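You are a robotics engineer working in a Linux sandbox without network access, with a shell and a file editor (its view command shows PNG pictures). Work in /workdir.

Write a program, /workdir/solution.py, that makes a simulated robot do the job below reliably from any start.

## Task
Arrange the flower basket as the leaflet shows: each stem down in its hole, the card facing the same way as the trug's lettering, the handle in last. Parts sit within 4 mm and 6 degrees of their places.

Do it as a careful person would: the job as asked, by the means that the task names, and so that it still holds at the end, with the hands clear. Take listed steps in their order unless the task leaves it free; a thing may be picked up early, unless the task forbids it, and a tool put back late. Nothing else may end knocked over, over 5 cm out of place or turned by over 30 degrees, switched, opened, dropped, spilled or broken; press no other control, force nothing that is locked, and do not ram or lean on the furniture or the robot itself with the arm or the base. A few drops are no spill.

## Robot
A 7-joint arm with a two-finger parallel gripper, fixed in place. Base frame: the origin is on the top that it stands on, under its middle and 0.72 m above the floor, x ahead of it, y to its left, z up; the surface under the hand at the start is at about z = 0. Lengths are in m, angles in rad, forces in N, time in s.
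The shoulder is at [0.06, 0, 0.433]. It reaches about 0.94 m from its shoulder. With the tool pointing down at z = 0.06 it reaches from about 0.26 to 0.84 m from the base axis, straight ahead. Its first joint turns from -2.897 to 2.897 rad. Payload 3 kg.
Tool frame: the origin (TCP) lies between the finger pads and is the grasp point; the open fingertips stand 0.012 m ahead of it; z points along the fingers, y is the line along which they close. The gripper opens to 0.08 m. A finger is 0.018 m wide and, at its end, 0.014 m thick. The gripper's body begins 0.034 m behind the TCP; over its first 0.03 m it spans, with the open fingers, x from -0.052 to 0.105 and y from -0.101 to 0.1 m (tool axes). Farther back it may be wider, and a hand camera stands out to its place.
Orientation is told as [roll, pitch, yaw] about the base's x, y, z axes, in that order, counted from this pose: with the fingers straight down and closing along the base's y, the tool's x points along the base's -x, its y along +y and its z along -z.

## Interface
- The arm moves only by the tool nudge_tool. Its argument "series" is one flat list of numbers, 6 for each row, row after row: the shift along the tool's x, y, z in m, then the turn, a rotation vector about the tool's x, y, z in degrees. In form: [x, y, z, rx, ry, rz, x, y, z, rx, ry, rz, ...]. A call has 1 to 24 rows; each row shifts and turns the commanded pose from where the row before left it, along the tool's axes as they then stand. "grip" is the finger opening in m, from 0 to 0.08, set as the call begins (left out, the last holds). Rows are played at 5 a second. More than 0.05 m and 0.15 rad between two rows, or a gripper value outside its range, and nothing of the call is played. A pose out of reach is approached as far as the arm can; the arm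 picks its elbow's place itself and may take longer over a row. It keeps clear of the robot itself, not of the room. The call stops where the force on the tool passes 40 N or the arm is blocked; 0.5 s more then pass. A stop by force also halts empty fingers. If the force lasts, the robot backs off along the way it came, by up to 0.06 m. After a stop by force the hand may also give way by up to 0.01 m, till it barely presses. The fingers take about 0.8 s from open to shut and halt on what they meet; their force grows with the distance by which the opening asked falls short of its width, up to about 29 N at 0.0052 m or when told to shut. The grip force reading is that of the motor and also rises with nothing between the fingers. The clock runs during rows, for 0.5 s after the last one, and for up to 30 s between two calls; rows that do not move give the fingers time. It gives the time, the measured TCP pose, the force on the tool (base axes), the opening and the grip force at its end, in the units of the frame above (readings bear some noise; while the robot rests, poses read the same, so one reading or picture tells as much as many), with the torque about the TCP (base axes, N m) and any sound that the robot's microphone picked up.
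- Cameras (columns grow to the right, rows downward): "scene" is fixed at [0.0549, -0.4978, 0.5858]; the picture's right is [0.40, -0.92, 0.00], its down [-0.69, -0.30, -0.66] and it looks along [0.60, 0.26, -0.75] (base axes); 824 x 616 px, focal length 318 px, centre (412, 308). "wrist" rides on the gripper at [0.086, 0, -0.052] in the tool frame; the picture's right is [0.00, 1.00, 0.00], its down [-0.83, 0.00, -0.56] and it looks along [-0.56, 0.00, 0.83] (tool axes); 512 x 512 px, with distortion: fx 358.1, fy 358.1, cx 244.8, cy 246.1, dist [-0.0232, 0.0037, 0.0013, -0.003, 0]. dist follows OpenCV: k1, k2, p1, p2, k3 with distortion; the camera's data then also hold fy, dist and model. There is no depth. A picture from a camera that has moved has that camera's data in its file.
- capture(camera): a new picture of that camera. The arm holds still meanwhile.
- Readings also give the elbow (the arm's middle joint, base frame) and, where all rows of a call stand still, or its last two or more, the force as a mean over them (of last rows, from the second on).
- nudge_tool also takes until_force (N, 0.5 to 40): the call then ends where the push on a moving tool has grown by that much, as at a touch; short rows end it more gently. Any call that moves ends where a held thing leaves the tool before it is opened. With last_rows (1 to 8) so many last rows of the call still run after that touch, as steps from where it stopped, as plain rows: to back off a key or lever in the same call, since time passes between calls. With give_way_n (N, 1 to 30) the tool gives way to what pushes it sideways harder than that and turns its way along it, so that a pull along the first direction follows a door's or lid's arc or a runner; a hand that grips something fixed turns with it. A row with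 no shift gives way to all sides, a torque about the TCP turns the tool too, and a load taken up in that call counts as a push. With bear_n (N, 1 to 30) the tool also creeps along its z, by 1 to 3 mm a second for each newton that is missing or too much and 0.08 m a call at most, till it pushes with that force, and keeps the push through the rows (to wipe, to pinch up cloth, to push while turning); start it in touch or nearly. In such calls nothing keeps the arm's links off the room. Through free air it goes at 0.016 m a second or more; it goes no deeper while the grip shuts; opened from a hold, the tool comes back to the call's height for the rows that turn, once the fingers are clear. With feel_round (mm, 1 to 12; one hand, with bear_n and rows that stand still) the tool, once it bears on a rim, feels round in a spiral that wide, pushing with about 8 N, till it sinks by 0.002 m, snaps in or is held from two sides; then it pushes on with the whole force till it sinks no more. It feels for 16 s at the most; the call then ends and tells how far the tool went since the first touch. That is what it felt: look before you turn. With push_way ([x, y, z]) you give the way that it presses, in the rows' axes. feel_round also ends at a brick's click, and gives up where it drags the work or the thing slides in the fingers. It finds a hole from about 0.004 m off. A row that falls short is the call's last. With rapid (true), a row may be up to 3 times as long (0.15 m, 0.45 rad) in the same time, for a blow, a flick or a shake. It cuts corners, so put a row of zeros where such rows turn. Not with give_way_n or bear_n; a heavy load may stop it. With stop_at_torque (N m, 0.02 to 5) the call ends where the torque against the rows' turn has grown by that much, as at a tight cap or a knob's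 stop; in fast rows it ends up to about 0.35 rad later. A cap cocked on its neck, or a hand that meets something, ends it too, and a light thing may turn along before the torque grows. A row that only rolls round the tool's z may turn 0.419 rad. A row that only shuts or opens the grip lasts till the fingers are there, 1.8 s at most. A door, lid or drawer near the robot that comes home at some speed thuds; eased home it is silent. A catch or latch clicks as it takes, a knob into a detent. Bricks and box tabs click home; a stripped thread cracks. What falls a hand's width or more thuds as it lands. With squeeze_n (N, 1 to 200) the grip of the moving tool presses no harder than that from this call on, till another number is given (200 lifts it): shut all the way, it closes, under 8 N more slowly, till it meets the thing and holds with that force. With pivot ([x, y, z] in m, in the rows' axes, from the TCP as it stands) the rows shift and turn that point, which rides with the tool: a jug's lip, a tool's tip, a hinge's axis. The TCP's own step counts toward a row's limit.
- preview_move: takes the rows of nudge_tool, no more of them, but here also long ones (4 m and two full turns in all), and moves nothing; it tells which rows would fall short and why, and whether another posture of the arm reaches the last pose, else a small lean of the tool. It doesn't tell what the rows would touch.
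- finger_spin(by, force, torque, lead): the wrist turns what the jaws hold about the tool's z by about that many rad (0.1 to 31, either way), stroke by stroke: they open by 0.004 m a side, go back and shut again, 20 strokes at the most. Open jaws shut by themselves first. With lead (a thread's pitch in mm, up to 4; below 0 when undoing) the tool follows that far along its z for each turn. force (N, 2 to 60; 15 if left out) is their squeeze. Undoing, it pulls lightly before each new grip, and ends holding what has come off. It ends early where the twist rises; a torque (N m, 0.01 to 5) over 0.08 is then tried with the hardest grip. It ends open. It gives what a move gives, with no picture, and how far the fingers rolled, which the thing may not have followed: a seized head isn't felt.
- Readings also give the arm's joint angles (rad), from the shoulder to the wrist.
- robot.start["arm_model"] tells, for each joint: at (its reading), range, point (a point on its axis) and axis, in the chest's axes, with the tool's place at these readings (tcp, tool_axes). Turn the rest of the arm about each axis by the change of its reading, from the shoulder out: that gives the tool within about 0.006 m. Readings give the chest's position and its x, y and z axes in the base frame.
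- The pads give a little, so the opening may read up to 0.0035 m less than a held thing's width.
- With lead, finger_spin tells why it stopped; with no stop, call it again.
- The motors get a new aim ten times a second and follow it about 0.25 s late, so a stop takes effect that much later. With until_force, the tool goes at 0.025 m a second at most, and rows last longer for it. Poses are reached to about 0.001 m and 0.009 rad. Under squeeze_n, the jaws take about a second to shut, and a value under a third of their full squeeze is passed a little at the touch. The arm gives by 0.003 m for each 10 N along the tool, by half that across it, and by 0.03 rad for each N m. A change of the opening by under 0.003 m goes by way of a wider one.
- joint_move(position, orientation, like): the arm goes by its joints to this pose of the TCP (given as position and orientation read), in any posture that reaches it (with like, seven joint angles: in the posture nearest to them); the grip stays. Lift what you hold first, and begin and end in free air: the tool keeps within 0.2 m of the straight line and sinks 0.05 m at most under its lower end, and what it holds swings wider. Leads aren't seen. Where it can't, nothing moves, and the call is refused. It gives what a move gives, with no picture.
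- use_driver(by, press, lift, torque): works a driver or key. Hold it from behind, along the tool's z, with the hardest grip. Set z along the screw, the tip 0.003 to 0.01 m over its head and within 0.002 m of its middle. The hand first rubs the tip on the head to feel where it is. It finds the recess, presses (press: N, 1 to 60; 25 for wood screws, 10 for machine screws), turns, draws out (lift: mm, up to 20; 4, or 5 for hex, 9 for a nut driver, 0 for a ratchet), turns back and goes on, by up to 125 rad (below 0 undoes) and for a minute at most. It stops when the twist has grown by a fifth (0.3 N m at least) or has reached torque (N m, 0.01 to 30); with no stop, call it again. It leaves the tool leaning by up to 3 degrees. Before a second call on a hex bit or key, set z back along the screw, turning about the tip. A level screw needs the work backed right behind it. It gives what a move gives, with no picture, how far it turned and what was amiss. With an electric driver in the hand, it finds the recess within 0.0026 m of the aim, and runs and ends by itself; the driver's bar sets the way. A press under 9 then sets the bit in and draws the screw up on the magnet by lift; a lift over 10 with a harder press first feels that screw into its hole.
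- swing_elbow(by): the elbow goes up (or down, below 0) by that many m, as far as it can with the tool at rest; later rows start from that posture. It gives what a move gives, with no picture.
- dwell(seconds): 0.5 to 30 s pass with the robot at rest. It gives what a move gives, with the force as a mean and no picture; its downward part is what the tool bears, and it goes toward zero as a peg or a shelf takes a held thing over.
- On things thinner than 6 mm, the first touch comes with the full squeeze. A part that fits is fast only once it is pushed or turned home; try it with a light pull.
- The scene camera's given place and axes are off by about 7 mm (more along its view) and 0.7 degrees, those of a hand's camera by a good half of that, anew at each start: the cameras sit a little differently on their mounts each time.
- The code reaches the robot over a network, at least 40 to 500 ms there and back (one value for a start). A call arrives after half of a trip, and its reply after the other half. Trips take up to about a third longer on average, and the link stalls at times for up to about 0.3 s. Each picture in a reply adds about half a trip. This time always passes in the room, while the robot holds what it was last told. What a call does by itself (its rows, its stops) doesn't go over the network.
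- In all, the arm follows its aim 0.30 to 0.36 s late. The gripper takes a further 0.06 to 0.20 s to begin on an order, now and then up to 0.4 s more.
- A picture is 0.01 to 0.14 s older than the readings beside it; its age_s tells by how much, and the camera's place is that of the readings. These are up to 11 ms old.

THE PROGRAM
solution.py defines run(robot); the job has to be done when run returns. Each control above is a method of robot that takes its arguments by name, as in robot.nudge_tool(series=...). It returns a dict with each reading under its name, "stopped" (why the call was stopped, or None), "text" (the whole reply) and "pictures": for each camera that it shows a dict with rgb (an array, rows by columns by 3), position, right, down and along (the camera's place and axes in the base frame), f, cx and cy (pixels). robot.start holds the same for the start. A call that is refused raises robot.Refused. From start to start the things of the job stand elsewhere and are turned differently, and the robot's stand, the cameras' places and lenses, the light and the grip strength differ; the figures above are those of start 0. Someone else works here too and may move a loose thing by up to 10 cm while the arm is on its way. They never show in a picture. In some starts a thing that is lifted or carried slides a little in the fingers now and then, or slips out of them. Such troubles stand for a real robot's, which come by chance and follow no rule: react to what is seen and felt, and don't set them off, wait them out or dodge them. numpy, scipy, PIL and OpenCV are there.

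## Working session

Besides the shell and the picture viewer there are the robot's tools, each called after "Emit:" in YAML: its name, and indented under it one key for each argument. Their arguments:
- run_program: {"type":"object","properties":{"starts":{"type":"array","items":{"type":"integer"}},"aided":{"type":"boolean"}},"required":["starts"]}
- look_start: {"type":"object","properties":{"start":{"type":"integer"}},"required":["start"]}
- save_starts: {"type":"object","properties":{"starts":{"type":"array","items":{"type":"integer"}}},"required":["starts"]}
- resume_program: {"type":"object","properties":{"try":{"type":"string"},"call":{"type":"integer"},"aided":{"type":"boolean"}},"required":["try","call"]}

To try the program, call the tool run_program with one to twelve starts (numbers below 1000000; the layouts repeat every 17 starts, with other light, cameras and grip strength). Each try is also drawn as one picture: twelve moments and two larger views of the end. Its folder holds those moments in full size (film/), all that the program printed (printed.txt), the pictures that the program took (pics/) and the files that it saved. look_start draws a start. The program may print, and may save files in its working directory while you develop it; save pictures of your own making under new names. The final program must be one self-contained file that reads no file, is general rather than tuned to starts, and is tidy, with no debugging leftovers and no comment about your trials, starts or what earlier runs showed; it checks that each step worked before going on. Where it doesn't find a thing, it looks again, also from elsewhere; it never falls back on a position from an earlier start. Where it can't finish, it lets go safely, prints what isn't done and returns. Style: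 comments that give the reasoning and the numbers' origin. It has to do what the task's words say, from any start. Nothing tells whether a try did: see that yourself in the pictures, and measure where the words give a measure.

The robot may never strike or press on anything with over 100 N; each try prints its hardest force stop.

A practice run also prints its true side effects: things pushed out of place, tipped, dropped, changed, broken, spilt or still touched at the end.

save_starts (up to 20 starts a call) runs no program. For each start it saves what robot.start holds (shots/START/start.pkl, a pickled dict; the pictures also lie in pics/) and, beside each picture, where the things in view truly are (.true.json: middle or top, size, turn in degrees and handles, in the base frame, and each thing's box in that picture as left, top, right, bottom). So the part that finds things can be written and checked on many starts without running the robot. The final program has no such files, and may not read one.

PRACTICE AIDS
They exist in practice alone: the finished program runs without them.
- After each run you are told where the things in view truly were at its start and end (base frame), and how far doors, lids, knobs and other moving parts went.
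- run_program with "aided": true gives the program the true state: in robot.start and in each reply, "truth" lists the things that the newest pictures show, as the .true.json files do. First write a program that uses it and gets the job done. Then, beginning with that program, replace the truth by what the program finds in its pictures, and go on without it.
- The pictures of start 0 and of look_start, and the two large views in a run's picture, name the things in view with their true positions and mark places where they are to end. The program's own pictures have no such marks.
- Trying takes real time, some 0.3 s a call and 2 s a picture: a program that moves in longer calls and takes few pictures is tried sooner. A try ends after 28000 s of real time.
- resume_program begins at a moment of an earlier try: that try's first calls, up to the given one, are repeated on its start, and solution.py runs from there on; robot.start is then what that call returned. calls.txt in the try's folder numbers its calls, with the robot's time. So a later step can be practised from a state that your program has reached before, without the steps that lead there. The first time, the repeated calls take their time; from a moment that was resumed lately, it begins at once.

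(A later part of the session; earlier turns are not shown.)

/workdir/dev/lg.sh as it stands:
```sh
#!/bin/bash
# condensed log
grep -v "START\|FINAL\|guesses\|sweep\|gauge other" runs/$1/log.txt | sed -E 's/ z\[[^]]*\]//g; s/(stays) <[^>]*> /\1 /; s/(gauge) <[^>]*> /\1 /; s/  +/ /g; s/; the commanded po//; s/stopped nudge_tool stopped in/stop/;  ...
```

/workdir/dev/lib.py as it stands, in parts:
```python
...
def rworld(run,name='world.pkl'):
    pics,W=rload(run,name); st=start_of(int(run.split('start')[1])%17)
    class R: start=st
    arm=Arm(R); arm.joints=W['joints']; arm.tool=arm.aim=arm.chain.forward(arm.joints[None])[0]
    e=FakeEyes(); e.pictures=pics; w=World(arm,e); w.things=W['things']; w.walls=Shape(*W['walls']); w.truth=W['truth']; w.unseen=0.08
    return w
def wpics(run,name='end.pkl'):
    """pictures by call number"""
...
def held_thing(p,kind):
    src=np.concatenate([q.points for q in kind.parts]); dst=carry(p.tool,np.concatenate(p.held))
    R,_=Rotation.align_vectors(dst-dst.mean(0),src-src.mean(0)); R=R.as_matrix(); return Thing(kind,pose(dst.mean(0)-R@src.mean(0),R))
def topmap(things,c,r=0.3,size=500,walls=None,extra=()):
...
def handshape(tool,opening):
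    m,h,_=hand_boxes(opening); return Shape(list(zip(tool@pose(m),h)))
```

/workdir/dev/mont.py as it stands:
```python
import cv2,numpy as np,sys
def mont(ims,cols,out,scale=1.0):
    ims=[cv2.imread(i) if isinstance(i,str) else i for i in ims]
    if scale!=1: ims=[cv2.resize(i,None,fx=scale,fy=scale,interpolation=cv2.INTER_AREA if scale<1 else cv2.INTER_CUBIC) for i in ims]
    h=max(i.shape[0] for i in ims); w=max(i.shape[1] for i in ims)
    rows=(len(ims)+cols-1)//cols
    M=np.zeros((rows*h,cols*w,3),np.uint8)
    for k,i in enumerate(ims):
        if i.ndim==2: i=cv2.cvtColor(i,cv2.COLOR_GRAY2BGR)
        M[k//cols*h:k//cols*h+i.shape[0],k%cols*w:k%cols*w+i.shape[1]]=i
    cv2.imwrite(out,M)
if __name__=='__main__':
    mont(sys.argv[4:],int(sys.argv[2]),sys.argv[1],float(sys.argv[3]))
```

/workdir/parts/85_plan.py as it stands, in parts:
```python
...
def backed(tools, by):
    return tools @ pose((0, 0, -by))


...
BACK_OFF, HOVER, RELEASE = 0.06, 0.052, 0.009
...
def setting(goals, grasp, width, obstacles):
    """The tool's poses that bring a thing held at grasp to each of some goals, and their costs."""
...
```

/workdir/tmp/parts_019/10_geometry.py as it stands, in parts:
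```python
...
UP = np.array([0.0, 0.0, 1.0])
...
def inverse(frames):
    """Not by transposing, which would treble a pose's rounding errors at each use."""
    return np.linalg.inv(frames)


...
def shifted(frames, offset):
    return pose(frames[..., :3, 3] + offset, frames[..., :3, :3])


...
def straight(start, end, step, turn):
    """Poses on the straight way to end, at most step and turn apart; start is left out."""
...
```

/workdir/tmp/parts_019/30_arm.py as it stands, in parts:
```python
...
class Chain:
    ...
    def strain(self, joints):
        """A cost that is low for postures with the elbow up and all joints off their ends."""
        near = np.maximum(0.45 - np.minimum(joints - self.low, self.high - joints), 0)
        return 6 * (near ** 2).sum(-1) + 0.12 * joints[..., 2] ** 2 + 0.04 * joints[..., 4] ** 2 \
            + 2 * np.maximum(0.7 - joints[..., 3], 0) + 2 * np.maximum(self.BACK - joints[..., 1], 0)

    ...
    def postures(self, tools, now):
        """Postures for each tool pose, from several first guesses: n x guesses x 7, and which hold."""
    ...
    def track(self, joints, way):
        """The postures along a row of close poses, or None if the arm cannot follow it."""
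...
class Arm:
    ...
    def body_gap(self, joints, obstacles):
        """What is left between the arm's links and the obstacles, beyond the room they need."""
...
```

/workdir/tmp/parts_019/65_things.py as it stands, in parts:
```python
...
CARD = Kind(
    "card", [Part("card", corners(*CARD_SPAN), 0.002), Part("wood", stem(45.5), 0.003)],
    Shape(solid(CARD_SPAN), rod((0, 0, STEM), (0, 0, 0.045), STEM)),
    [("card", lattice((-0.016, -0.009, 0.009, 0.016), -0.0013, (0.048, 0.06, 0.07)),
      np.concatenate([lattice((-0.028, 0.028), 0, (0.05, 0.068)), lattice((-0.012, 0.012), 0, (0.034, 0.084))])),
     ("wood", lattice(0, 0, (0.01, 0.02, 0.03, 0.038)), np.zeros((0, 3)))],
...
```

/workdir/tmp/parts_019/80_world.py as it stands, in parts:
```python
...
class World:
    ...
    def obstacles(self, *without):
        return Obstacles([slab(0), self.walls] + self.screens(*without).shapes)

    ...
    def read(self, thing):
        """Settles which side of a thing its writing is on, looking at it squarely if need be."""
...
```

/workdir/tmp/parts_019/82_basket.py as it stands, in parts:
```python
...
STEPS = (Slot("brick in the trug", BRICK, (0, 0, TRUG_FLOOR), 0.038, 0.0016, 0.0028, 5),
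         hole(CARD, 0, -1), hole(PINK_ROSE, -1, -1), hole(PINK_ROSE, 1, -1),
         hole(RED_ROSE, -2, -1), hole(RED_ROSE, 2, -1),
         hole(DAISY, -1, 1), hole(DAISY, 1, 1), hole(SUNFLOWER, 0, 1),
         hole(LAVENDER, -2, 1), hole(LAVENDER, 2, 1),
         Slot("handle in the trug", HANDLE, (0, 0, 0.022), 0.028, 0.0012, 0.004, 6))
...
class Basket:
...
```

View /workdir/tmp/v1.png

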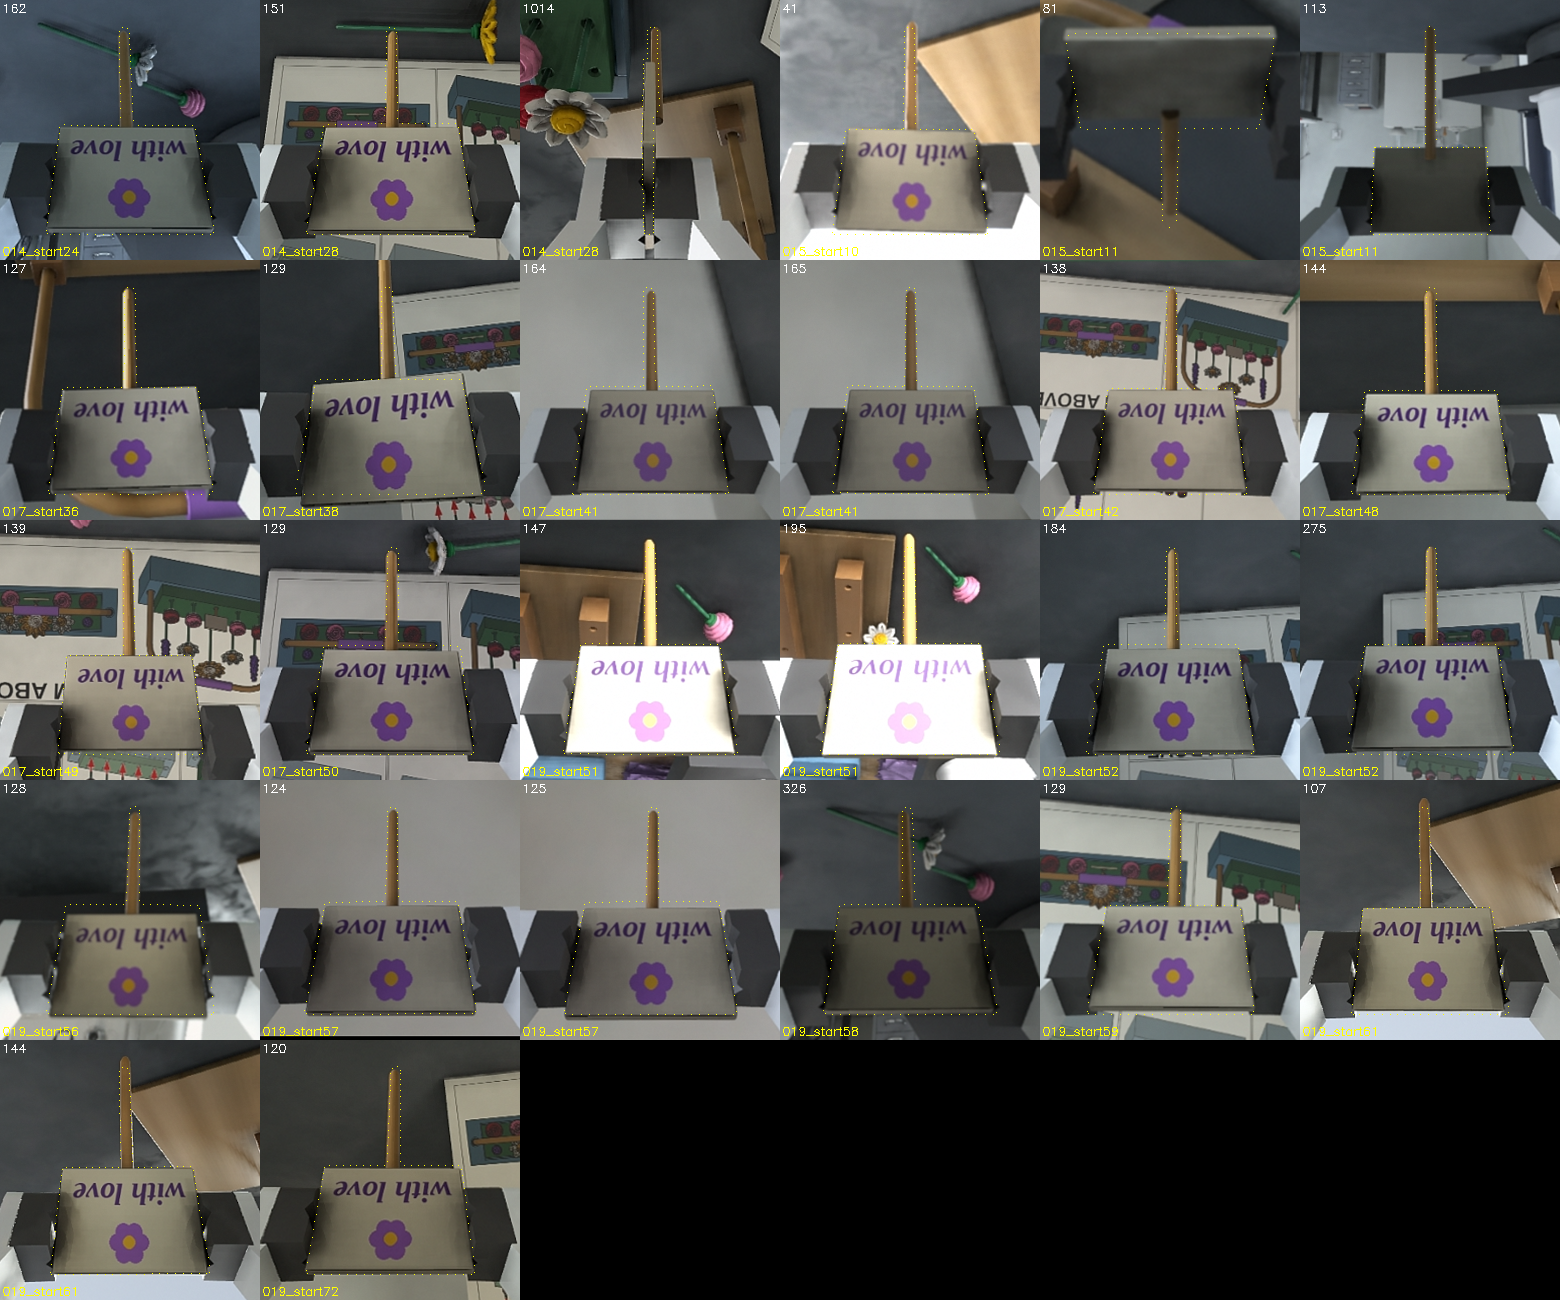

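```bash
cd /workdir; f(){ dev/lg.sh $1 165 | grep -v "rows \[\|went \[\|POSTURE\|follow\|big <\|settle\|calibrated\|present"; }; echo == 52; f 019_start52 | grep -v "stays" | head -42; echo == 57; f 019_start57 | grep -v stays | head -30
```

```text
== 52
[117|283|91] LAY ANEW <red rose [0.196 0.02 0.015] err[-0.1 -0.6 -0. ] dtilt0> 95/w4/z14/o33R 3.3
[123|307|92] reached <red rose [0.196 0.02 0.015] err[ 0.2 -0.6 -0. ] dtilt0> [ 1. -0.6 0.1] [-0.5 -0.3 0. ]
[124|308|92] gripped 0.0013 0.004
[137|343|108] PLAN brick in the trug 0.443 <brick [ 0.619 -0.199 0.037] err[-0.3 0.8 -0. ] dtilt0 dyaw0.0> 0/w54/z54/o80
[142|363|109] reached <brick [ 0.619 -0.199 0.037] err[-0.1 1.3 -0. ] dtilt0 dyaw-0.0> [-0.2 0.5 -0. ] [0.4 0.1 0.1]
[143|364|109] gripped 0.0536 0.054
[148|379|111] gauge rigid 1.12 0.908
[148|379|111] gauge <brick [ 0.394 -0.029 0.158] err[ 0.2 -0.9 -0.6] dtilt0 dyaw-179.9> [-0. 0.1 0.3] [-0.2 -0.1 -0.1] 0.0536
[157|401|116] above <brick [0.362 0.003 0.083] err[-0.8 0.5 -0.7] dtilt0 dyaw-179.8>
[159|408|116] felt <brick [0.363 0.003 0.041] err[-0.2 1. -0.2] dtilt0 dyaw-179.8> [-0.3 0.3] depth 38.2 of 0.038 [-1.3 0.7 1.7] False False
[166|419|119] PLAN card in hole 3 of the front row 0.394 <card [ 0.688 -0.155 0.045] err[-0.2 -0.2 -0. ] dtilt-1 dyaw-0.1> 9/w40/z66/o58
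[172|434|119] reached <card [ 0.687 -0.155 0.045] err[-0.6 -0.2 -0.2] dtilt-0 dyaw0.2> [-0.1 0.1 -0.1] [-0.8 0.6 0. ]
[173|435|119] gripped 0.0392 0.04
[176|439|122] REFUSED joint_move it found no way there; nothing moved {'position': array([ 0.372, -0.008, 0.193]), 'orientation': array([-0. , -0.157, 0.685]), 'like
[178|446|125] REFUSED joint_move it found no way there; nothing moved {'position': array([0.4 , 0.02 , 0.251]), 'orientation': array([-0. , -0.157, 0.685]), 'like': 
[184|476|138] gauge rigid 0.591 0.523
[184|476|138] gauge <card [ 0.374 -0.006 0.165] err[-1.2 -0.1 1.4] dtilt1 dyaw0.7> [-0.7 0.3 -0.9] [-0.6 -0.3 -0.3] 0.0392
[221|566|172] REFUSED joint_move it found no way there; nothing moved {'position': array([ 0.52 , -0.009, 0.276]), 'orientation': array([-0.64 , -0.074, 0.762]), 'li
[223|571|174] REFUSED joint_move it found no way there; nothing moved {'position': array([0.396, 0.014, 0.304]), 'orientation': array([-0.001, 0.596, 0.927]), 'like'
[225|573|175] REFUSED joint_move it found no way there; nothing moved {'position': array([ 0.609, -0.021, 0.334]), 'orientation': array([-0.633, -0.333, 0.384]), 'li
[227|578|177] REFUSED joint_move it found no way there; nothing moved {'position': array([0.601, 0.062, 0.343]), 'orientation': array([-0.678, -0.337, 0.64 ]), 'like
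[229|581|178] REFUSED joint_move it found no way there; nothing moved {'position': array([0.595, 0.139, 0.357]), 'orientation': array([-0.802, -0.328, 0.942]), 'like
[242|606|184] REFUSED joint_move it found no way there; nothing moved {'position': array([0.4 , 0.019, 0.25 ]), 'orientation': array([-0.009, -0.151, 0.68 ]), 'like'
[244|612|187] REFUSED joint_move it found no way there; nothing moved {'position': array([0.611, 0.087, 0.294]), 'orientation': array([-0.477, -0.5 , 0.7 ]), 'like':
[246|617|191] REFUSED joint_move it found no way there; nothing moved {'position': array([ 0.497, -0.214, 0.226]), 'orientation': array([-0.472, 0.101, 0.535]), 'lik
[248|623|195] REFUSED joint_move it found no way there; nothing moved {'position': array([ 0.329, -0.078, 0.155]), 'orientation': array([-0.056, -0.01 , 0.633]), 'li
[275|708|232] gauge rigid 0.65 0.581
[275|708|232] gauge <card [ 0.373 -0.007 0.196] err[-1.5 -0.3 -0.6] dtilt-0 dyaw0.6> [0.5 0.1 1.5] [ 0.4 -0.3 -0.3] 0.0392
[275|708|232] MISHAP there is no room to set the card down as it is held
[275|708|232] MISHAP there is no room to set the card down as it is held
[275|708|232] MISHAP there is no room to set the card down as it is held
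[275|708|232] MISHAP there is no room to set the card down as it is held
[275|708|232] MISHAP there is no room to set the card down as it is held
[275|708|232] MISHAP there is no room to set the card down as it is held
[275|708|232] MISHAP there is no room to set the card down as it is held
[275|708|232] MISHAP there is no room to set the card down as it is held
[275|708|232] MISHAP there is no room to set the card down as it is held
[275|708|232] MISHAP there is no room to set the card down as it is held
[275|708|232] Traceback (most recent call last):
 File "solution.py", line 2838, in run
 job.build()
 ~~~~~~~~~^^
== 57
[74|152|59] PLAN brick in the trug 0.906 <brick [ 0.461 -0.111 0.029] err[-0.5 -0.1 0. ] dtilt0 dyaw0.1> -24/w54/z54/o80
[79|176|59] reached <brick [ 0.462 -0.11 0.029] err[-0. 0.5 0. ] dtilt0 dyaw0.2> [0.2 0.4 0.2] [0.5 0.1 0.1]
[80|178|59] gripped 0.0534 0.054
[84|186|60] gauge rigid 1.13 0.966
[84|186|60] gauge <brick [ 0.389 -0.035 0.171] err[ 0.6 1.2 -0.1] dtilt1 dyaw0.3> [-0.1 0.2 0.1] [-0.3 0.2 -0.1] 0.0534
[91|194|61] above <brick [ 0.388 -0.034 0.084] err[ 0.5 0.1 -0.1] dtilt0 dyaw0.3>
[93|202|61] felt <brick [ 0.389 -0.035 0.042] err[ 0.7 0.9 -0.6] dtilt0 dyaw0.3> [-0.3 1.3] depth 36.6 of 0.038 [-0.1 0.2 -0.3] False False
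[100|213|66] PLAN card in hole 3 of the front row inf None None
[100|213|77] PLAN card in hole 3 of the front row 1.46 <card [ 0.121 -0.236 0.045] err[-0.1 -0.5 0. ] dtilt-1 dyaw0.9> 4/w40/z66/o58
[108|253|82] reached <card [ 0.121 -0.236 0.045] err[ 0.1 -0.4 -0.1] dtilt-1 dyaw0.2> [ 0.3 0.2 -0.4] [-0.5 0. -0.3]
[109|254|82] gripped 0.0394 0.04
[113|265|84] REFUSED joint_move it found no way there; nothing moved {'position': array([ 0.504, -0.196, 0.294]), 'orientation': array([-0.215, -0.46 , -0.171]), 'li
[115|269|87] REFUSED joint_move it found no way there; nothing moved {'position': array([ 0.271, -0.396, 0.239]), 'orientation': array([-0.628, -0.158, -0.791]), 'li
[117|273|89] REFUSED joint_move it found no way there; nothing moved {'position': array([ 0.338, -0.384, 0.237]), 'orientation': array([-0.594, -0.267, -0.755]), 'li
[119|276|91] REFUSED joint_move it found no way there; nothing moved {'position': array([ 0.33 , -0.382, 0.229]), 'orientation': array([-0.575, -0.238, -0.846]), 'li
[121|280|93] REFUSED joint_move it found no way there; nothing moved {'position': array([ 0.297, -0.393, 0.224]), 'orientation': array([-0.562, -0.216, -1.005]), 'li
[123|284|96] REFUSED joint_move it found no way there; nothing moved {'position': array([ 0.322, -0.392, 0.239]), 'orientation': array([-0.391, -0.314, -1.059]), 'li
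[123|284|98] no route [-1.813 -0.48 0.391 2.457 -2.197 -0.536 1.983] [ 1.7886 0.2329 -2.0108 2.9239 0.5861 0.302 0.0633]
[123|284|99] no route [-1.813 -0.48 0.391 2.457 -2.197 -0.536 1.983] [ 1.7886 0.2329 -2.0108 2.9239 0.5861 0.302 0.0633]
[124|284|99] gauge rigid 0.609 0.505
[124|284|99] gauge <card [ 0.273 -0.396 0.468] err[ 0.5 0.5 -0.5] dtilt-0 dyaw0.3> [0. 0. 0.7] [-0.3 -0.3 0. ] 0.0394
[124|284|101] no route [-1.813 -0.48 0.391 2.457 -2.197 -0.536 1.983] [ 0.8763 0.1613 -0.6882 2.9424 0.7292 0.0555 0.3175]
[124|284|103] no route [-1.813 -0.48 0.391 2.457 -2.197 -0.536 1.983] [ 0.8763 0.1613 -0.6882 2.9424 0.7292 0.0555 0.3175]
[124|284|104] no route [-1.813 -0.48 0.391 2.457 -2.197 -0.536 1.983] [ 0.8763 0.1613 -0.6882 2.9424 0.7292 0.0555 0.3175]
[124|284|106] no route [-1.813 -0.48 0.391 2.457 -2.197 -0.536 1.983] [ 0.8763 0.1613 -0.6882 2.9424 0.7292 0.0555 0.3175]
[124|284|108] no route [-1.813 -0.48 0.391 2.457 -2.197 -0.536 1.983] [-0.0857 -0.0209 0.003 2.4181 0.021 1.342 0.0261]
[124|284|110] no route [-1.813 -0.48 0.391 2.457 -2.197 -0.536 1.983] [-0.0857 -0.0209 0.003 2.4181 0.021 1.342 0.0261]
[124|284|111] no route [-1.813 -0.48 0.391 2.457 -2.197 -0.536 1.983] [ 0.1118 -0.0507 -0.0283 2.4582 -0.1861 1.3123 -0.2185]
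[124|284|112] no route [-1.813 -0.48 0.391 2.457 -2.197 -0.536 1.983] [ 0.1118 -0.0507 -0.0283 2.4582 -0.1861 1.3123 -0.2185]
[124|284|113] no route [-1.813 -0.48 0.391 2.457 -2.197 -0.536 1.983] [ 0.1118 0.1842 -0.0041 2.2079 -0.0303 1.4768 0.3182]
```

```bash
cd /workdir; cat parts/30_arm*.py
```

```text
# ---------------------------------------------------------------------------------------------
# The arm: its kinematics, ways between poses, and the calls that move it.
# ---------------------------------------------------------------------------------------------

OPEN = 0.08
FULL, GENTLE = 200, 4  # squeezes: all that the motor gives (29 N), and some 100 times a flower's weight
SWING_ROOMS = (0.025, 0.012)  # to leave round a long move: as a rule, and in a tight corner
# Straight moves from a pose: their length, the posture after them, and the poses at their ends.
Way = namedtuple("Way", "length joints stops")


class Chain:
    """Forward and inverse kinematics from the arm model that the robot gives."""

    SPARE = 0.06  # rad to keep from a joint's ends; the model is good to about 0.01 rad
    # The robot refuses joint moves with the elbow folded or the upper arm back farther than this.
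    FOLDED, BACK = 2.7, -0.85

    def __init__(self, start):
        model = start["arm_model"]
        chest = pose(start["chest position"], np.transpose(start["chest axes"]))
        self.rest = np.array(model["at"])
        self.low, self.high = np.transpose(model["range"])
        self.axes = unit(np.array(model["axis"]) @ chest[:3, :3].T)
        self.points = carry(chest, model["point"])
        self.tool = chest @ pose(model["tcp"], np.transpose(model["tool_axes"]))
        self.crosses = np.cross(np.eye(3), self.axes[:, None])
        # Balls round the links, each with the joint it rides on: upper arm, elbow, forearm,
        # wrist. The forearm's flat half and the wrist's cap lie on the right of the arm.
        shoulder, upper, elbow, wrist = self.points[1:5]
        left, along = self.axes[5], self.axes[4]
        self.links = [(2, rod((shoulder + upper) / 2, upper, 0.07)),
                      (3, rod(elbow - 0.05 * self.axes[3], elbow + 0.05 * self.axes[3], 0.07)),
                      (4, rod(wrist - 0.33 * along, wrist - 0.2 * along, 0.065)),
                      (4, rod(wrist - 0.2 * along - 0.05 * left, wrist - 0.08 * left, 0.045)),
                      (5, rod(wrist - 0.07 * left, wrist, 0.058))]

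    def motions(self, joints):
        """How each link has moved from the model's posture: n x 7 poses."""
        angle = (joints - self.rest)[..., None, None]
        rotation = np.eye(3) + np.sin(angle) * self.crosses \
            + (1 - np.cos(angle)) * (self.crosses @ self.crosses)
        result = pose(self.points - (rotation @ self.points[..., None])[..., 0], rotation)
        for joint in range(1, 7):
            result[:, joint] = result[:, joint - 1] @ result[:, joint]
        return result

    def forward(self, joints):
        return self.motions(joints)[:, 6] @ self.tool

    def link_balls(self, joints):
        moved = self.motions(joints)
        middles = np.concatenate([carry(moved[:, j], balls[:, :3]) for j, balls in self.links], 1)
        return middles, np.concatenate([balls[:, 3] for _, balls in self.links])

    def spare(self, joints):
        return np.minimum(joints - self.low, self.high - joints).min(-1)

    def strain(self, joints):
        """A cost that is low for postures with the elbow up and all joints off their ends."""
        near = np.maximum(0.45 - np.minimum(joints - self.low, self.high - joints), 0)
        return 6 * (near ** 2).sum(-1) + 0.12 * joints[..., 2] ** 2 + 0.04 * joints[..., 4] ** 2 \
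            + 2 * np.maximum(0.7 - joints[..., 3], 0) + 2 * np.maximum(self.BACK - joints[..., 1], 0)

    def solve(self, joints, tools, rounds, ease=0.0):
        """Damped least-squares steps toward the tool poses, and whether each got there. With
        ease the elbow also swings to less strain; without, it moves least, as the robot's does."""
        for _ in range(rounds):
            moved = self.motions(joints)
            now = moved[:, 6] @ self.tool
            axes = (moved[..., :3, :3] @ self.axes[..., None])[..., 0]
            points = (moved[..., :3, :3] @ self.points[..., None])[..., 0] + moved[..., :3, 3]
            # Turns count as the shift they cause 0.3 m away.
            columns = np.concatenate([np.cross(axes, now[:, None, :3, 3] - points), 0.3 * axes], -1)
            turn = turn_of(tools[:, :3, :3] @ np.swapaxes(now[:, :3, :3], 1, 2))
            error = np.concatenate([tools[:, :3, 3] - now[:, :3, 3], 0.3 * turn], -1)
            push = np.maximum(0.45 - (joints - self.low), 0) - np.maximum(0.45 - (self.high - joints), 0)
            wish = ease * (3 * push - joints * (0, 0, 0.12, 0, 0.04, 0, 0))
            rows = np.swapaxes(columns, 1, 2)
            damping = (2e-5 + 0.05 * (error ** 2).sum(-1))[:, None, None] * np.eye(6)
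            wanted = error[..., None] - rows @ wish[..., None]
            step = wish + (columns @ np.linalg.solve(rows @ columns + damping, wanted))[..., 0]
            step /= np.maximum(np.abs(step).max(-1, keepdims=True) / 0.5, 1)
            joints = np.clip(joints + step, self.low + self.SPARE, self.high - self.SPARE)
        length, angle = gap_between(self.forward(joints), tools)
        return joints, (length < 0.0015) & (angle < 0.01)

    def postures(self, tools, now):
        """Postures for each tool pose, from several first guesses: n x guesses x 7, and which hold."""
        shapes = np.array([(0, 0.2, 0, 2.2, 0, 0.8, 0), (0.6, 0.3, -0.7, 2.2, 1.2, 1.0, 0),
                           (-0.6, 0.3, 0.7, 2.2, -1.2, 1.0, 0), (0.9, 0.6, -1.2, 2.3, -1.3, 0.8, 0),
                           (-0.9, 0.6, 1.2, 2.3, 1.3, 0.8, 0)])
        wrist = carry(tools, (0.0, 0.0, -0.2)) - self.points[0]
        guess = np.tile(shapes, (len(tools), 1, 1))
        guess[..., 0] += np.arctan2(wrist[:, 1], wrist[:, 0])[:, None]
        guess = np.concatenate([guess, np.tile(now, (len(tools), 1, 1))], 1).reshape(-1, 7)
        goals = np.repeat(tools, len(shapes) + 1, 0)
        # The last joint starts at the roll that fits best, taken within its range.
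        left = np.swapaxes(self.forward(guess)[:, :3, :3], 1, 2) @ goals[:, :3, :3]
        roll = guess[:, 6] + np.arctan2(left[:, 1, 0] - left[:, 0, 1], left[:, 0, 0] + left[:, 1, 1])
        middle = (self.low[6] + self.high[6]) / 2
        guess[:, 6] = (roll - middle + np.pi) % (2 * np.pi) - np.pi + middle
        joints, _ = self.solve(np.clip(guess, self.low, self.high), goals, 22, ease=0.35)
        joints, good = self.solve(joints, goals, 5)
        return joints.reshape(len(tools), -1, 7), good.reshape(len(tools), -1)

    def track(self, joints, way):
        """The postures along a row of close poses, or None if the arm cannot follow it."""
        result, joints = [], joints[None]
        for tool in way:
            after, good = self.solve(joints, tool[None], 3)
            if not good[0] or np.abs(after - joints).max() > 0.45:
                return None
            joints = after
            result.append(joints[0])
        return np.array(result)


class Arm:
    """The robot, with its last readings and the pose that it was last told."""

    def __init__(self, robot):
        self.robot, self.chain = robot, Chain(robot.start)
        self.load = NO_BALLS  # what the hand holds, in the tool's axes
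        self.refused = np.zeros((0, 7))  # the postures between which the robot would not swing
        self.chance = np.random.default_rng(0)
        self._read(robot.start)
        self.aim, self.opening = self.tool, self.width

    def _read(self, reply):
        rotation = Rotation.from_euler("xyz", reply["orientation"]).as_matrix() @ TOOL_DOWN
        self.tool = pose(reply["position"], rotation)
        self.joints = np.array(reply["joint angles"])
        self.width, self.force = reply["grip_width"], np.array(reply["wrist_force"])
        self.stopped = reply["stopped"]

    # -- Calls ---------------------------------------------------------------------------------

    def _play(self, way, rest=1, **options):
        """Plays close poses as rows, then rests; tells whether the tool got there unhindered."""
        way = np.concatenate([way, np.repeat(way[-1:], rest, 0)])
        for first in range(0, len(way), 24):
            part = way[first:first + 24]
            steps = inverse(np.concatenate([self.aim[None], part[:-1]])) @ part
            rows = np.column_stack([steps[:, :3, 3], np.degrees(turn_of(steps[:, :3, :3]))])
            self._read(self.robot.nudge_tool(series=rows.round(6).ravel().tolist(), **options))
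            self.aim = part[-1]
            if self.stopped:
                break
        length, angle = gap_between(self.aim, self.tool)
        if self.stopped or length > 0.006 or angle > 0.04:
            self.aim = self.tool
            return False
        return True

    def line(self, *stops, step=0.035, **options):
        """Goes straight from stop to stop at step m a row (a row lasts 0.2 s)."""
        corners = [self.aim, *stops]
        turn = min(0.13, 4 * step)
        return self._play(np.concatenate([straight(a, b, step, turn)
                                          for a, b in zip(corners, corners[1:])]), **options)

    def shift(self, offset, **options):
        return self.line(shifted(self.aim, offset), **options)

    def trim(self, goal, point):
        """Brings the tool to goal, as judged at a point that rides with it. Joint friction leaves
        about 0.7 mm after any move, and a full correction overshoots, so it makes 70 % at a time."""
        for _ in range(4):
            at = carry(self.tool, point)
            shift, turn = carry(goal, point) - at, turn_of(goal[:3, :3] @ self.tool[:3, :3].T)
            if norm(shift * (1, 1, 0.5)) < 0.0004 and norm(turn) < 0.004:
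                break
            self.line(pose(at + 0.7 * shift, spin(0.7 * turn)) @ pose(-at) @ self.aim)

    def grip(self, opening, squeeze=FULL):
        """Sets the opening and waits for the fingers; returns the width that they then read."""
        self.opening = float(np.clip(opening, 0, OPEN))
        for _ in range(1 if squeeze == FULL else 5):  # they shut slowly for a gentle squeeze
            before = self.width
            self._play(self.aim[None], rest=0, grip=self.opening, squeeze_n=squeeze)
            if abs(self.width - before) < 0.001:
                break
        return self.width

    def swing(self, joints, tool):
        """Goes by the joints to a pose; tells whether it got there in the posture asked."""
        with warnings.catch_warnings(action="ignore"):  # at a pitch of 90 degrees any roll will do
            angles = Rotation.from_matrix(tool[:3, :3] @ TOOL_DOWN).as_euler("xyz")
        try:
            self._read(self.robot.joint_move(position=tool[:3, 3].tolist(),
                                             orientation=angles.tolist(), like=joints.tolist()))
        except self.robot.Refused:
            self.stopped = None
            self.refused = np.vstack([self.refused, self.joints, joints])
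            return False
        arrived = not self.stopped and gap_between(tool, self.tool)[0] < 0.006
        self.aim = tool if arrived else self.tool
        return arrived

    # -- Ways ----------------------------------------------------------------------------------

    def body_gap(self, joints, obstacles):
        """What is left between the arm's links and the obstacles, beyond the room they need."""
        middles, radii = self.chain.link_balls(joints)
        others = Obstacles(shape for shape in obstacles.shapes if shape is not STAND)
        gap = (others.point_gap(middles) - radii).min(1) - ARM_ROOM
        # Only the forearm and the wrist can swing down to the stand.
        far = len(self.chain.links[0][1]) + len(self.chain.links[1][1])
        to_stand = (Obstacles([STAND]).point_gap(middles[:, far:]) - radii[far:]).min(1)
        return np.minimum(gap, to_stand)

    def shuns(self, joints):
        """Whether a posture is no good for a swing to begin or end in."""
        return joints[3] > Chain.FOLDED or joints[1] < Chain.BACK \
            or (np.abs(self.refused - joints).max(1) < 0.12).any()

    def _gaps(self, tools, joints, obstacles):
        hand = hand_boxes(max(self.opening, self.width))
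        return np.minimum.reduce([obstacles.hand_gap(tools, hand), self.body_gap(joints, obstacles),
                                  obstacles.load_gap(tools, self.load)])

    def _straight_way(self, joints, start, end, obstacles, room):
        """The posture after a straight move that keeps room from the obstacles, else None.
        Near an end that is itself closer than that, the move only has to come no closer."""
        way = np.concatenate([start[None], straight(start, end, 0.015, 0.08)])
        from_start, to_end = (norm(way[:, :3, 3] - each[:3, 3]) for each in (start, end))

        def keeps_off(gaps):
            need = np.minimum(min(gaps[0], 0.001) + 0.06 * from_start, min(gaps[-1], 0.001) + 0.06 * to_end)
            return (gaps >= np.minimum(need - 0.001, room)).all()

        if not keeps_off(obstacles.hand_gap(way, hand_boxes(max(self.opening, self.width)))) \
                or not keeps_off(obstacles.load_gap(way, self.load)):
            return None
        postures = self.chain.track(joints, way)
        return postures[-1] if postures is not None and keeps_off(self.body_gap(postures, obstacles)) else None

    def _swing_clear(self, start, end, obstacles, room):
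        count = int(np.abs(end - start).max() / (2 * room)) + 2  # a link's end goes up to 0.9 m a rad
        postures = np.linspace(start, end, count)
        return all(self._gaps(self.chain.forward(part), part, obstacles).min() > room
                   for part in (postures[len(postures) // 9::len(postures) // 4 + 1], postures))

    def _legs(self, start, end):
        """A swing as legs. The robot refuses one that strays 0.2 m from the line or dips 0.05 m,
        so those are split."""
        tools = self.chain.forward(np.linspace(start, end, 21))
        places = tools[:, :3, 3]
        if norm(places - np.linspace(places[0], places[-1], 21)).max() < 0.13 \
                and places[:, 2].min() > min(places[0, 2], places[-1, 2]) - 0.03:
            return [(end, tools[-1])]
        return self._legs(start, (start + end) / 2) + self._legs((start + end) / 2, end)

    def holding(self, width, load):
        """The arm as it would be with another opening and load, to plan with."""
        other = copy.copy(self)
        other.opening, other.width, other.load = width, width, load
        return other

    def exits(self, joints, tool, obstacles, room=SWING_ROOMS[0]):
        """Yields the Ways to free air that lie straight from a pose, nearest first. Up is tried
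        first, then back, then aslant."""
        inward = unit((self.chain.points[0] - tool[:3, 3]) * (1, 1, 0))
        inward *= np.clip(4 * norm((tool[:3, 3] - self.chain.points[0])[:2]) - 1.8, -0.4, 0.6)
        ways = unit([UP, UP - 0.4 * tool[:3, 2], UP + inward, -tool[:3, 2], *cone(0.6, 1.1, count=8)])
        hand = hand_boxes(max(self.opening, self.width))
        for length in (0.0, 0.07, 0.14, 0.22, 0.32):
            ends = shifted(tool, length * ways[:None if length else 1])
            ends = ends[np.minimum(obstacles.hand_gap(ends, hand), obstacles.load_gap(ends, self.load)) > room + 0.002]
            for end in ends:
                after = self._straight_way(joints, tool, end, obstacles, 0.008)
                if after is not None and self._gaps(end[None], after[None], obstacles)[0] > room + 0.002:
                    yield Way(length, after, [tool, end] if length else [tool])
                    break

    def lowest(self, tool):
        """The height of the lowest point of the hand and its load at a pose."""
        middles, halves, _ = hand_boxes(max(self.opening, self.width))
        return tool[2, 3] + min((middles @ tool[2, :3] - halves @ np.abs(tool[2, :3])).min(),
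                                (self.load[:, :3] @ tool[2, :3] - self.load[:, 3]).min(initial=0))

    def withdraw(self, obstacles, height=0.0):
        """Goes straight out to free air, and on up, if it can, till the hand is well over a height."""
        _, joints, stops = next(self.exits(self.joints, self.aim, obstacles), (0, self.joints, [self.aim]))
        end, lack = stops[-1], height + 0.04 - self.lowest(stops[-1])
        for rise in np.array([1, 0.6, 0.3] if lack > 0.005 and height else []) * lack:
            after = self._straight_way(joints, end, shifted(end, rise * UP), obstacles, 0.012)
            if after is not None and self.chain.strain(after) < self.chain.strain(joints) + 0.4 \
                    and self._gaps(shifted(end, rise * UP)[None], after[None], obstacles)[0] > 0.027:
                stops.append(shifted(end, rise * UP))
                break
        if len(stops) > 1:
            self.line(*stops[1:], step=0.025)

    def _branches(self, tree, other, obstacles, room):
        """Yields new Ways for a tree of them, roomiest first. Each goes on from the nearest one's
        end toward one of the other tree's ends, or toward a posture with the hand high."""
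        ends, theirs = (np.array([way.joints for way in each]) for each in (tree, other))
        aims = np.concatenate([each[self.chance.integers(len(each), size=16)] for each in (ends, theirs)])
        aims[::2, 1:6] = -0.1, 0, 2, 0, 1.2
        aims += self.chance.normal(0, 0.4, aims.shape)
        nearest = norm(aims[:, None] - ends).argmin(1)
        steps = np.clip(aims, self.chain.low + 0.2, self.chain.high - 0.2) - ends[nearest]
        steps *= self.chance.uniform(0.15, 0.7, (len(aims), 1)) / np.abs(steps).max(1, keepdims=True)
        tools = self.chain.forward(ends[nearest] + steps)
        gaps = self._gaps(tools, ends[nearest] + steps, obstacles)
        for index in cheapest(np.where(gaps > room, -gaps, np.inf))[:8]:
            length, joints, stops = tree[nearest[index]]
            after = self._straight_way(joints, stops[-1], tools[index], obstacles, room)
            if after is not None and self._gaps(tools[index][None], after[None], obstacles)[0] > room:
                yield Way(length + 0.2, after, stops + [tools[index]])

    def _meetings(self, trees, obstacles, room):
        """Yields pairs of Ways, one from each of two trees, with clear air between their ends. When
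        the first ones are used up, the trees grow toward each other by turns."""
        pairs = sorted(itertools.product(*trees), key=lambda pair: pair[0].length + pair[1].length)
        for side in (0, 1) * 15 * all(trees):
            yield from ((out, into) for out, into in pairs if self._swing_clear(out.joints, into.joints, obstacles, room))
            new, other = list(self._branches(trees[side], trees[1 - side], obstacles, room)), trees[1 - side]
            trees[side] += new
            pairs = [(way, meets)[::1 - 2 * side] for way in new[:4] for meets in sorted(
                other, key=lambda each: norm(each.joints - way.joints) + 2 * self.shuns(each.joints))[:2]]

    def route(self, joints, tool, obstacles, onward=(), strain=0.3):
        """Legs to a pose, each a posture and the pose to swing to, or None and the poses to go
        straight through; None if there is no way. Without a swing the arm picks its own posture,
        which must add no more than some strain, and serve for the onward poses too."""

        def serves(stops, room):
            after = self.joints
            for start, end in zip(stops, stops[1:]):
                after = self._straight_way(after, start, end, obstacles, room)
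                if after is None:
                    return False
            note("rows", after)
            return self.chain.strain(after) < self.chain.strain(joints) + strain \
                and self.follows(after, [tool, *onward], obstacles) is not None

        length, angle = gap_between(self.aim, tool)
        if length < 0.35 and angle < 1.7 and serves([self.aim, tool], 0.012):
            return [(None, [tool])]
        for room in SWING_ROOMS:
            trees = [list(self.exits(*each, obstacles, room)) for each in ((self.joints, self.aim), (joints, tool))]
            tries = 12
            for out, into in self._meetings(trees, obstacles, room):
                if not self.shuns(out.joints) and not self.shuns(into.joints):
                    legs = self._legs(out.joints, into.joints)[:-1] + [(into.joints, into.stops[-1])]
                    return [(None, out.stops[1:]), *legs, (None, into.stops[-2::-1])]
                count = int(np.abs(into.joints - out.joints).max() / 0.3) + 2
                stops = [*out.stops, *self.chain.forward(np.linspace(out.joints, into.joints, count))[1:-1], *into.stops[::-1]]
                tries -= 1
                if tries >= 0 and serves(stops, 0.008):
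                    return [(None, stops[1:])]
        return None

    def follows(self, joints, stops, obstacles):
        """The posture after going straight through some stops with the links clear, else None."""
        way = [stops[0][None]] + [straight(a, b, 0.02, 0.1) for a, b in zip(stops, stops[1:])]
        postures = self.chain.track(joints, np.concatenate(way))
        return postures[-1] if postures is not None and self.body_gap(postures, obstacles).min() > 0 else None

    def go(self, joints, stops, obstacles, attempts):
        """Goes to the first of some stops, in a posture from which it can follow the rest; tells
        whether it got there. The robot refuses a swing that comes near anything, itself too, by a
        measure of its own; another way is then sought. A stop ends the move."""
        for attempt in range(attempts):
            legs = self.route(joints, stops[0], obstacles, stops[1:], strain=0.3 + 0.5 * attempt)
            if legs is None:
                note("no route", self.joints, joints)
                if attempt:
                    break
                continue
            arrived = all(not to or self.line(*to) if posture is None else self.swing(posture, to) for posture, to in legs)
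            note("went", [len(to) if p is None else "S" for p, to in legs], arrived, self.joints)
            if arrived and self.follows(self.joints, stops, obstacles) is not None:
                return True
            if self.stopped:
                break
        return False

    def reachable(self, tools, obstacles, effort=0.1):
        """For each pose the best posture and its cost (infinite where there is none)."""
        joints, good = self.chain.postures(tools, self.joints)
        cost = self.chain.strain(joints) + effort * np.abs(joints - self.joints).max(-1)
        gap = np.full(good.shape, -1.0)
        gap[good] = self.body_gap(joints[good], obstacles)
        cost = np.where(gap > 0, cost + 20 * np.maximum(0.02 - gap, 0), np.inf)
        best = cost.argmin(1)
        return joints[np.arange(len(tools)), best], cost.min(1)

    def go_to_any(self, tools, costs, obstacles, height):
        """Goes to the cheapest of some poses that is clear, within reach and over a height, if
        there is one. It keeps over that height on the way too, unless it cannot rise to it."""
        wider = Obstacles(obstacles.shapes + [slab(height)])
        self.withdraw(obstacles, height)
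        on_the_way = wider if self.lowest(self.aim) > height + 0.03 else obstacles
        gap = np.minimum(wider.hand_gap(tools, hand_boxes(max(self.opening, self.width))),
                         wider.load_gap(tools, self.load))
        costs = np.where(gap > 0.015, costs + 10 * np.maximum(0.03 - gap, 0), np.inf)
        order = cheapest(costs)

        def choices():
            for first in range(0, min(len(order), 400), 80):
                batch = order[first:first + 80]
                joints, strain = self.reachable(tools[batch], wider)
                yield from ((joints[best], tools[batch[best]]) for best in cheapest(costs[batch] + strain)[:2])

        return any(self.go(joints, [tool], on_the_way, 2) for joints, tool in itertools.islice(choices(), 3))
```

```bash
cd /workdir; dev/lg.sh 019_start52 260 | awk -F'[[|]' '$2>=173 && $2<=275' | grep -v "rows \[\|stays\|MISHAP" | cut -c1-250 | head -60; sed -n 172,186p runs/019_start52/calls.txt | cut -c1-200
```

```text
[173|435|119] gripped 0.0392 0.04
[176|439|122] REFUSED joint_move it found no way there; nothing moved {'position': array([ 0.372, -0.008, 0.193]), 'orientation': array([-0. , -0.157, 0.685]), 'like': array([ 0.335, 0.228, -0.642, 2.615, -2.313, -0.364, 1.385])}
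[176|439|122] went [0, 'S', 0] False [-0.354 0.557 0.103 2.101 0.122 0.326 -0.661]
[178|446|125] REFUSED joint_move it found no way there; nothing moved {'position': array([0.4 , 0.02 , 0.251]), 'orientation': array([-0. , -0.157, 0.685]), 'like': array([ 0.709, 0.158, -0.84 , 2.463, -2.656, -0.512, 1.92 ])}
[178|446|125] went [1, 'S', 1] False [-0.354 0.4 0.101 2.126 0.119 0.459 -0.644]
[179|453|127] went [10] True [ 0.569 0.265 -0.899 2.658 -2.143 -0.401 1.206]
[181|461|131] went [0, 'S', 2] True [ 0.387 0.236 -0.703 2.623 -2.274 -0.374 1.339]
[182|468|135] went [4] True [ 0.681 0.305 -1.028 2.677 -2.039 -0.443 1.1 ]
[183|476|138] went [5] True [ 0.656 0.297 -0.997 2.665 -2.07 -0.436 1.136]
[184|476|138] gauge rigid 0.591 0.523
[184|476|138] gauge <card [ 0.374 -0.006 0.165] err[-1.2 -0.1 1.4] dtilt1 dyaw0.7> [-0.7 0.3 -0.9] [-0.6 -0.3 -0.3] 0.0392
[186|482|141] went [0, 'S', 1] True [-0.14 0.225 -0.262 2.779 -1.913 -0.195 0.855]
[189|489|143] went [1, 'S', 1] True [-0.086 0.208 -0.333 2.838 -1.709 -0.197 0.63 ]
[192|496|146] went [1, 'S', 1] True [-0.173 0.22 -0.232 2.784 -1.909 -0.19 0.845]
[195|504|148] went [1, 'S', 1] True [-0.192 0.22 -0.218 2.787 -1.894 -0.187 0.824]
[198|511|151] went [1, 'S', 1] True [-0.209 0.216 -0.202 2.793 -1.892 -0.182 0.819]
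[201|519|154] went [1, 'S', 1] True [-0.131 0.222 -0.272 2.775 -1.925 -0.201 0.866]
[204|526|157] went [0, 'S', 1] True [-0.187 0.22 -0.216 2.782 -1.922 -0.187 0.859]
[207|534|160] went [1, 'S', 1] True [-0.192 0.218 -0.218 2.786 -1.911 -0.187 0.841]
[210|541|163] went [1, 'S', 1] True [-0.18 0.222 -0.225 2.779 -1.93 -0.19 0.866]
[213|549|165] went [1, 'S', 1] True [-0.195 0.22 -0.208 2.78 -1.934 -0.185 0.871]
[216|556|168] went [1, 'S', 1] True [-0.18 0.22 -0.223 2.782 -1.927 -0.188 0.864]
[219|564|170] went [1, 'S', 1] True [-0.176 0.218 -0.23 2.794 -1.873 -0.187 0.805]
[221|566|172] REFUSED joint_move it found no way there; nothing moved {'position': array([ 0.52 , -0.009, 0.276]), 'orientation': array([-0.64 , -0.074, 0.762]), 'like': array([ 0.561, -0.042, -0.586, 2.627, -1.527, 0.41 , 0.642])}
[221|566|172] went [0, 'S', 'S', 0] False [ 0.829 0.075 -1.112 2.663 -2.637 -0.394 1.721]
[223|571|174] REFUSED joint_move it found no way there; nothing moved {'position': array([0.396, 0.014, 0.304]), 'orientation': array([-0.001, 0.596, 0.927]), 'like': array([ 0.286, -0.157, -0.056, 2.593, -0.404, 1.215, -0.454])}
[223|571|174] went [1, 'S', 0] False [ 0.96 -0.031 -1.026 2.539 -2.449 -0.194 1.904]
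[225|573|175] REFUSED joint_move it found no way there; nothing moved {'position': array([ 0.609, -0.021, 0.334]), 'orientation': array([-0.633, -0.333, 0.384]), 'like': array([ 0.536, 0.046, -0.544, 2.395, -1.244, 0.468, 0.806])}
[225|573|175] went [1, 'S', 'S', 0] False [ 0.916 0.138 -1.005 2.318 -2.354 -0.372 1.887]
[227|578|177] REFUSED joint_move it found no way there; nothing moved {'position': array([0.601, 0.062, 0.343]), 'orientation': array([-0.678, -0.337, 0.64 ]), 'like': array([ 0.6 , 0.005, -0.468, 2.42 , -1.374, 0.444, 0.824])}
[227|578|177] went [2, 'S', 'S', 0] False [ 1.077 0.063 -0.89 2.377 -2.571 -0.422 1.88 ]
[229|581|178] REFUSED joint_move it found no way there; nothing moved {'position': array([0.595, 0.139, 0.357]), 'orientation': array([-0.802, -0.328, 0.942]), 'like': array([ 0.777, -0.008, -0.507, 2.407, -1.607, 0.439, 0.899])}
[229|581|178] went [1, 'S', 'S', 0] False [ 1.004 -0.068 -0.935 2.375 -2.789 -0.499 1.948]
[231|592|179] went [10] True [ 0.667 0.045 -0.197 2.445 -0.426 1.374 -0.15 ]
[234|596|180] went [1] True [ 0.412 -0.274 -0.721 2.52 -0.271 1.216 -1.073]
[236|598|180] went [1] True [ 0.6 -0.037 -0.45 2.424 -0.206 1.15 -0.688]
[239|601|181] went [1] True [ 0.595 -0.035 -0.445 2.424 -0.206 1.148 -0.688]
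[241|606|184] POSTURE off [-0.18 -0.01 0.19 -0. 0. 0.01 -0.01]
[242|606|184] REFUSED joint_move it found no way there; nothing moved {'position': array([0.4 , 0.019, 0.25 ]), 'orientation': array([-0.009, -0.151, 0.68 ]), 'like': array([ 0.825, 0.179, -0.963, 2.47 , -2.617, -0.514, 1.888])}
[242|606|184] went [0, 'S', 'S', 1] False [ 0.527 0.061 -0.518 2.449 -1.41 0.326 0.595]
[244|612|187] REFUSED joint_move it found no way there; nothing moved {'position': array([0.611, 0.087, 0.294]), 'orientation': array([-0.477, -0.5 , 0.7 ]), 'like': array([ 0.984, 0.368, -0.963, 2.161, -2.207, -0.157, 1.838])}
[244|612|187] went [1, 'S', 1] False [ 0.536 -0.126 -0.49 2.475 -1.176 0.456 0.312]
[246|617|191] REFUSED joint_move it found no way there; nothing moved {'position': array([ 0.497, -0.214, 0.226]), 'orientation': array([-0.472, 0.101, 0.535]), 'like': array([ 0.562, 0.679, -1.043, 2.08 , -2.658, -0.407, 1.885])}
[246|617|191] went [1, 'S', 2] False [ 0.546 0.051 -0.468 2.634 -0.827 0.209 0.361]
[248|623|195] REFUSED joint_move it found no way there; nothing moved {'position': array([ 0.329, -0.078, 0.155]), 'orientation': array([-0.056, -0.01 , 0.633]), 'like': array([ 0.258, 0.324, -0.736, 2.67 , -2.28 , -0.262, 1.224])}
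[248|623|195] went [2, 'S', 1] False [ 0.511 0.058 -0.459 2.559 -0.632 0.529 0.237]
[251|634|198] went [2, 'S', 1] True [ 0.454 0.241 -0.775 2.635 -2.236 -0.375 1.307]
[253|642|202] POSTURE off [ 0.05 0. -0.07 0.03 0.14 -0. -0.15]
[254|644|202] went [1, 'S', 1] True [ 0.496 0.248 -0.824 2.648 -2.187 -0.377 1.251]
[257|652|205] POSTURE off [ 0.03 0.01 -0.04 0.03 0.15 -0.01 -0.15]
[258|654|205] went [1, 'S', 1] True [ 0.522 0.255 -0.84 2.635 -2.21 -0.387 1.295]
[261|662|209] went [1, 'S', 1] True [ 0.442 0.243 -0.763 2.637 -2.222 -0.37 1.29 ]
[264|675|215] went [1, 'S', 1] True [ 0.382 0.236 -0.689 2.616 -2.299 -0.365 1.379]
[267|686|220] went [2, 'S', 2] True [ 0.513 0.257 -0.827 2.632 -2.218 -0.386 1.306]
[270|696|226] went [1, 'S', 1] True [ 0.41 0.234 -0.712 2.621 -2.295 -0.363 1.384]
[272|705|231] POSTURE off [-0.03 -0.01 0.02 0.04 0.14 0.02 -0.16]
[273|707|231] went [1, 'S', 1] True [ 0.564 0.267 -0.883 2.646 -2.166 -0.393 1.241]
[275|708|232] gauge rigid 0.65 0.581
[275|708|232] gauge <card [ 0.373 -0.007 0.196] err[-1.5 -0.3 -0.6] dtilt-0 dyaw0.6> [0.5 0.1 1.5] [ 0.4 -0.3 -0.3] 0.0392
[275|708|232] Traceback (most recent call last):
172 433.5 s nudge_tool
173 434.8 s nudge_tool
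174 437.5 s nudge_tool
175 439.0 s nudge_tool
176 445.6 s nudge_tool
177 453.1 s nudge_tool
178 458.7 s joint_move
179 461.0 s nudge_tool
180 468.2 s nudge_tool
181 476.1 s nudge_tool
182 476.2 s capture
183 480.6 s joint_move
184 482.1 s nudge_tool
185 486.3 s nudge_tool
186 487.7 s joint_move
```

```bash
cd /workdir; cat > tmp/d52.py <<'E'
exec(open('dev/lib.py').read())
run='019_start52'
P,W=wpics(run); w=rworld(run,'end.pkl'); arm=w.arm
p=P[275]; th=held_thing(p,CARD); grasp=inverse(th.frame)@p.tool
w.things=[t for t in w.things if t.kind is not CARD]
b=Basket(w); ob=w.obstacles(); arm.joints=p.joints
goals,costs=b.goals(STEPS[1])
tools,tight=setting(goals,grasp,0.04,ob); print(tight,tools[0])
J,good=arm.chain.postures(tools,arm.joints)
for j,g in zip(J[0],good[0]):
    if not g: print('bad',j); continue
    stops=[shifted(tools[0],HOVER*UP),tools[0],backed(tools[0],0.04)]
    out=[]
    for e in stops[::2]:
        way=np.concatenate([stops[1][None],straight(stops[1],e,0.02,0.1)]); T=arm.chain.track(j,way)
        out.append(None if T is None else (np.round(T[-1],2),round(arm.body_gap(T,ob).min(),4)))
    print(np.round(j,2),round(arm.chain.strain(j),2),round(arm.body_gap(j[None],ob)[0],4),out)
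cv2.imwrite('tmp/v1.png',topmap(w.things,(0.35,0),0.4,600,extra=[handshape(tools[0],0.04)]))
E
export OMP_NUM_THREADS=1; python3 -W ignore tmp/d52.py
```

```text
[0.] [[-0.7686 -0.6278  0.123   0.3494]
 [-0.6217  0.7783  0.0876 -0.0087]
 [-0.1507 -0.0091 -0.9885  0.1072]
 [ 0.      0.      0.      1.    ]]
bad [-0.4575  0.409   0.3474  2.9769  0.0869 -0.3685 -0.9066]
[ 0.5   0.37 -0.28  2.73  2.08  0.18 -2.51] 0.3 0.106 [(array([ 0.42,  0.11, -0.18,  2.89,  1.6 ,  0.08, -2.04]), np.float64(0.0597)), (array([ 0.43,  0.18, -0.21,  2.85,  1.79,  0.1 , -2.23]), np.float64(0.0728))]
[-0.79  0.46  0.38  2.66 -2.28  0.05  1.15] 0.26 0.1705 [(array([-0.23,  0.22, -0.17,  2.77, -1.98, -0.18,  0.92]), np.float64(0.1547)), (array([-0.6 ,  0.27,  0.18,  2.74, -2.11, -0.1 ,  1.01]), np.float64(0.1599))]
[ 0.1   0.43 -0.36  2.96 -0.68 -0.42 -0.25] 1.4 0.0691 [None, None]
[-0.75  0.51  0.74  2.97  0.63 -0.41 -1.37] 1.45 0.0281 [None, None]
[-0.79  0.46  0.39  2.67 -2.27  0.05  1.14] 0.26 0.1705 [(array([-0.23,  0.22, -0.17,  2.77, -1.97, -0.18,  0.91]), np.float64(0.1541)), (array([-0.6 ,  0.27,  0.18,  2.75, -2.11, -0.1 ,  1.01]), np.float64(0.1596))]
```

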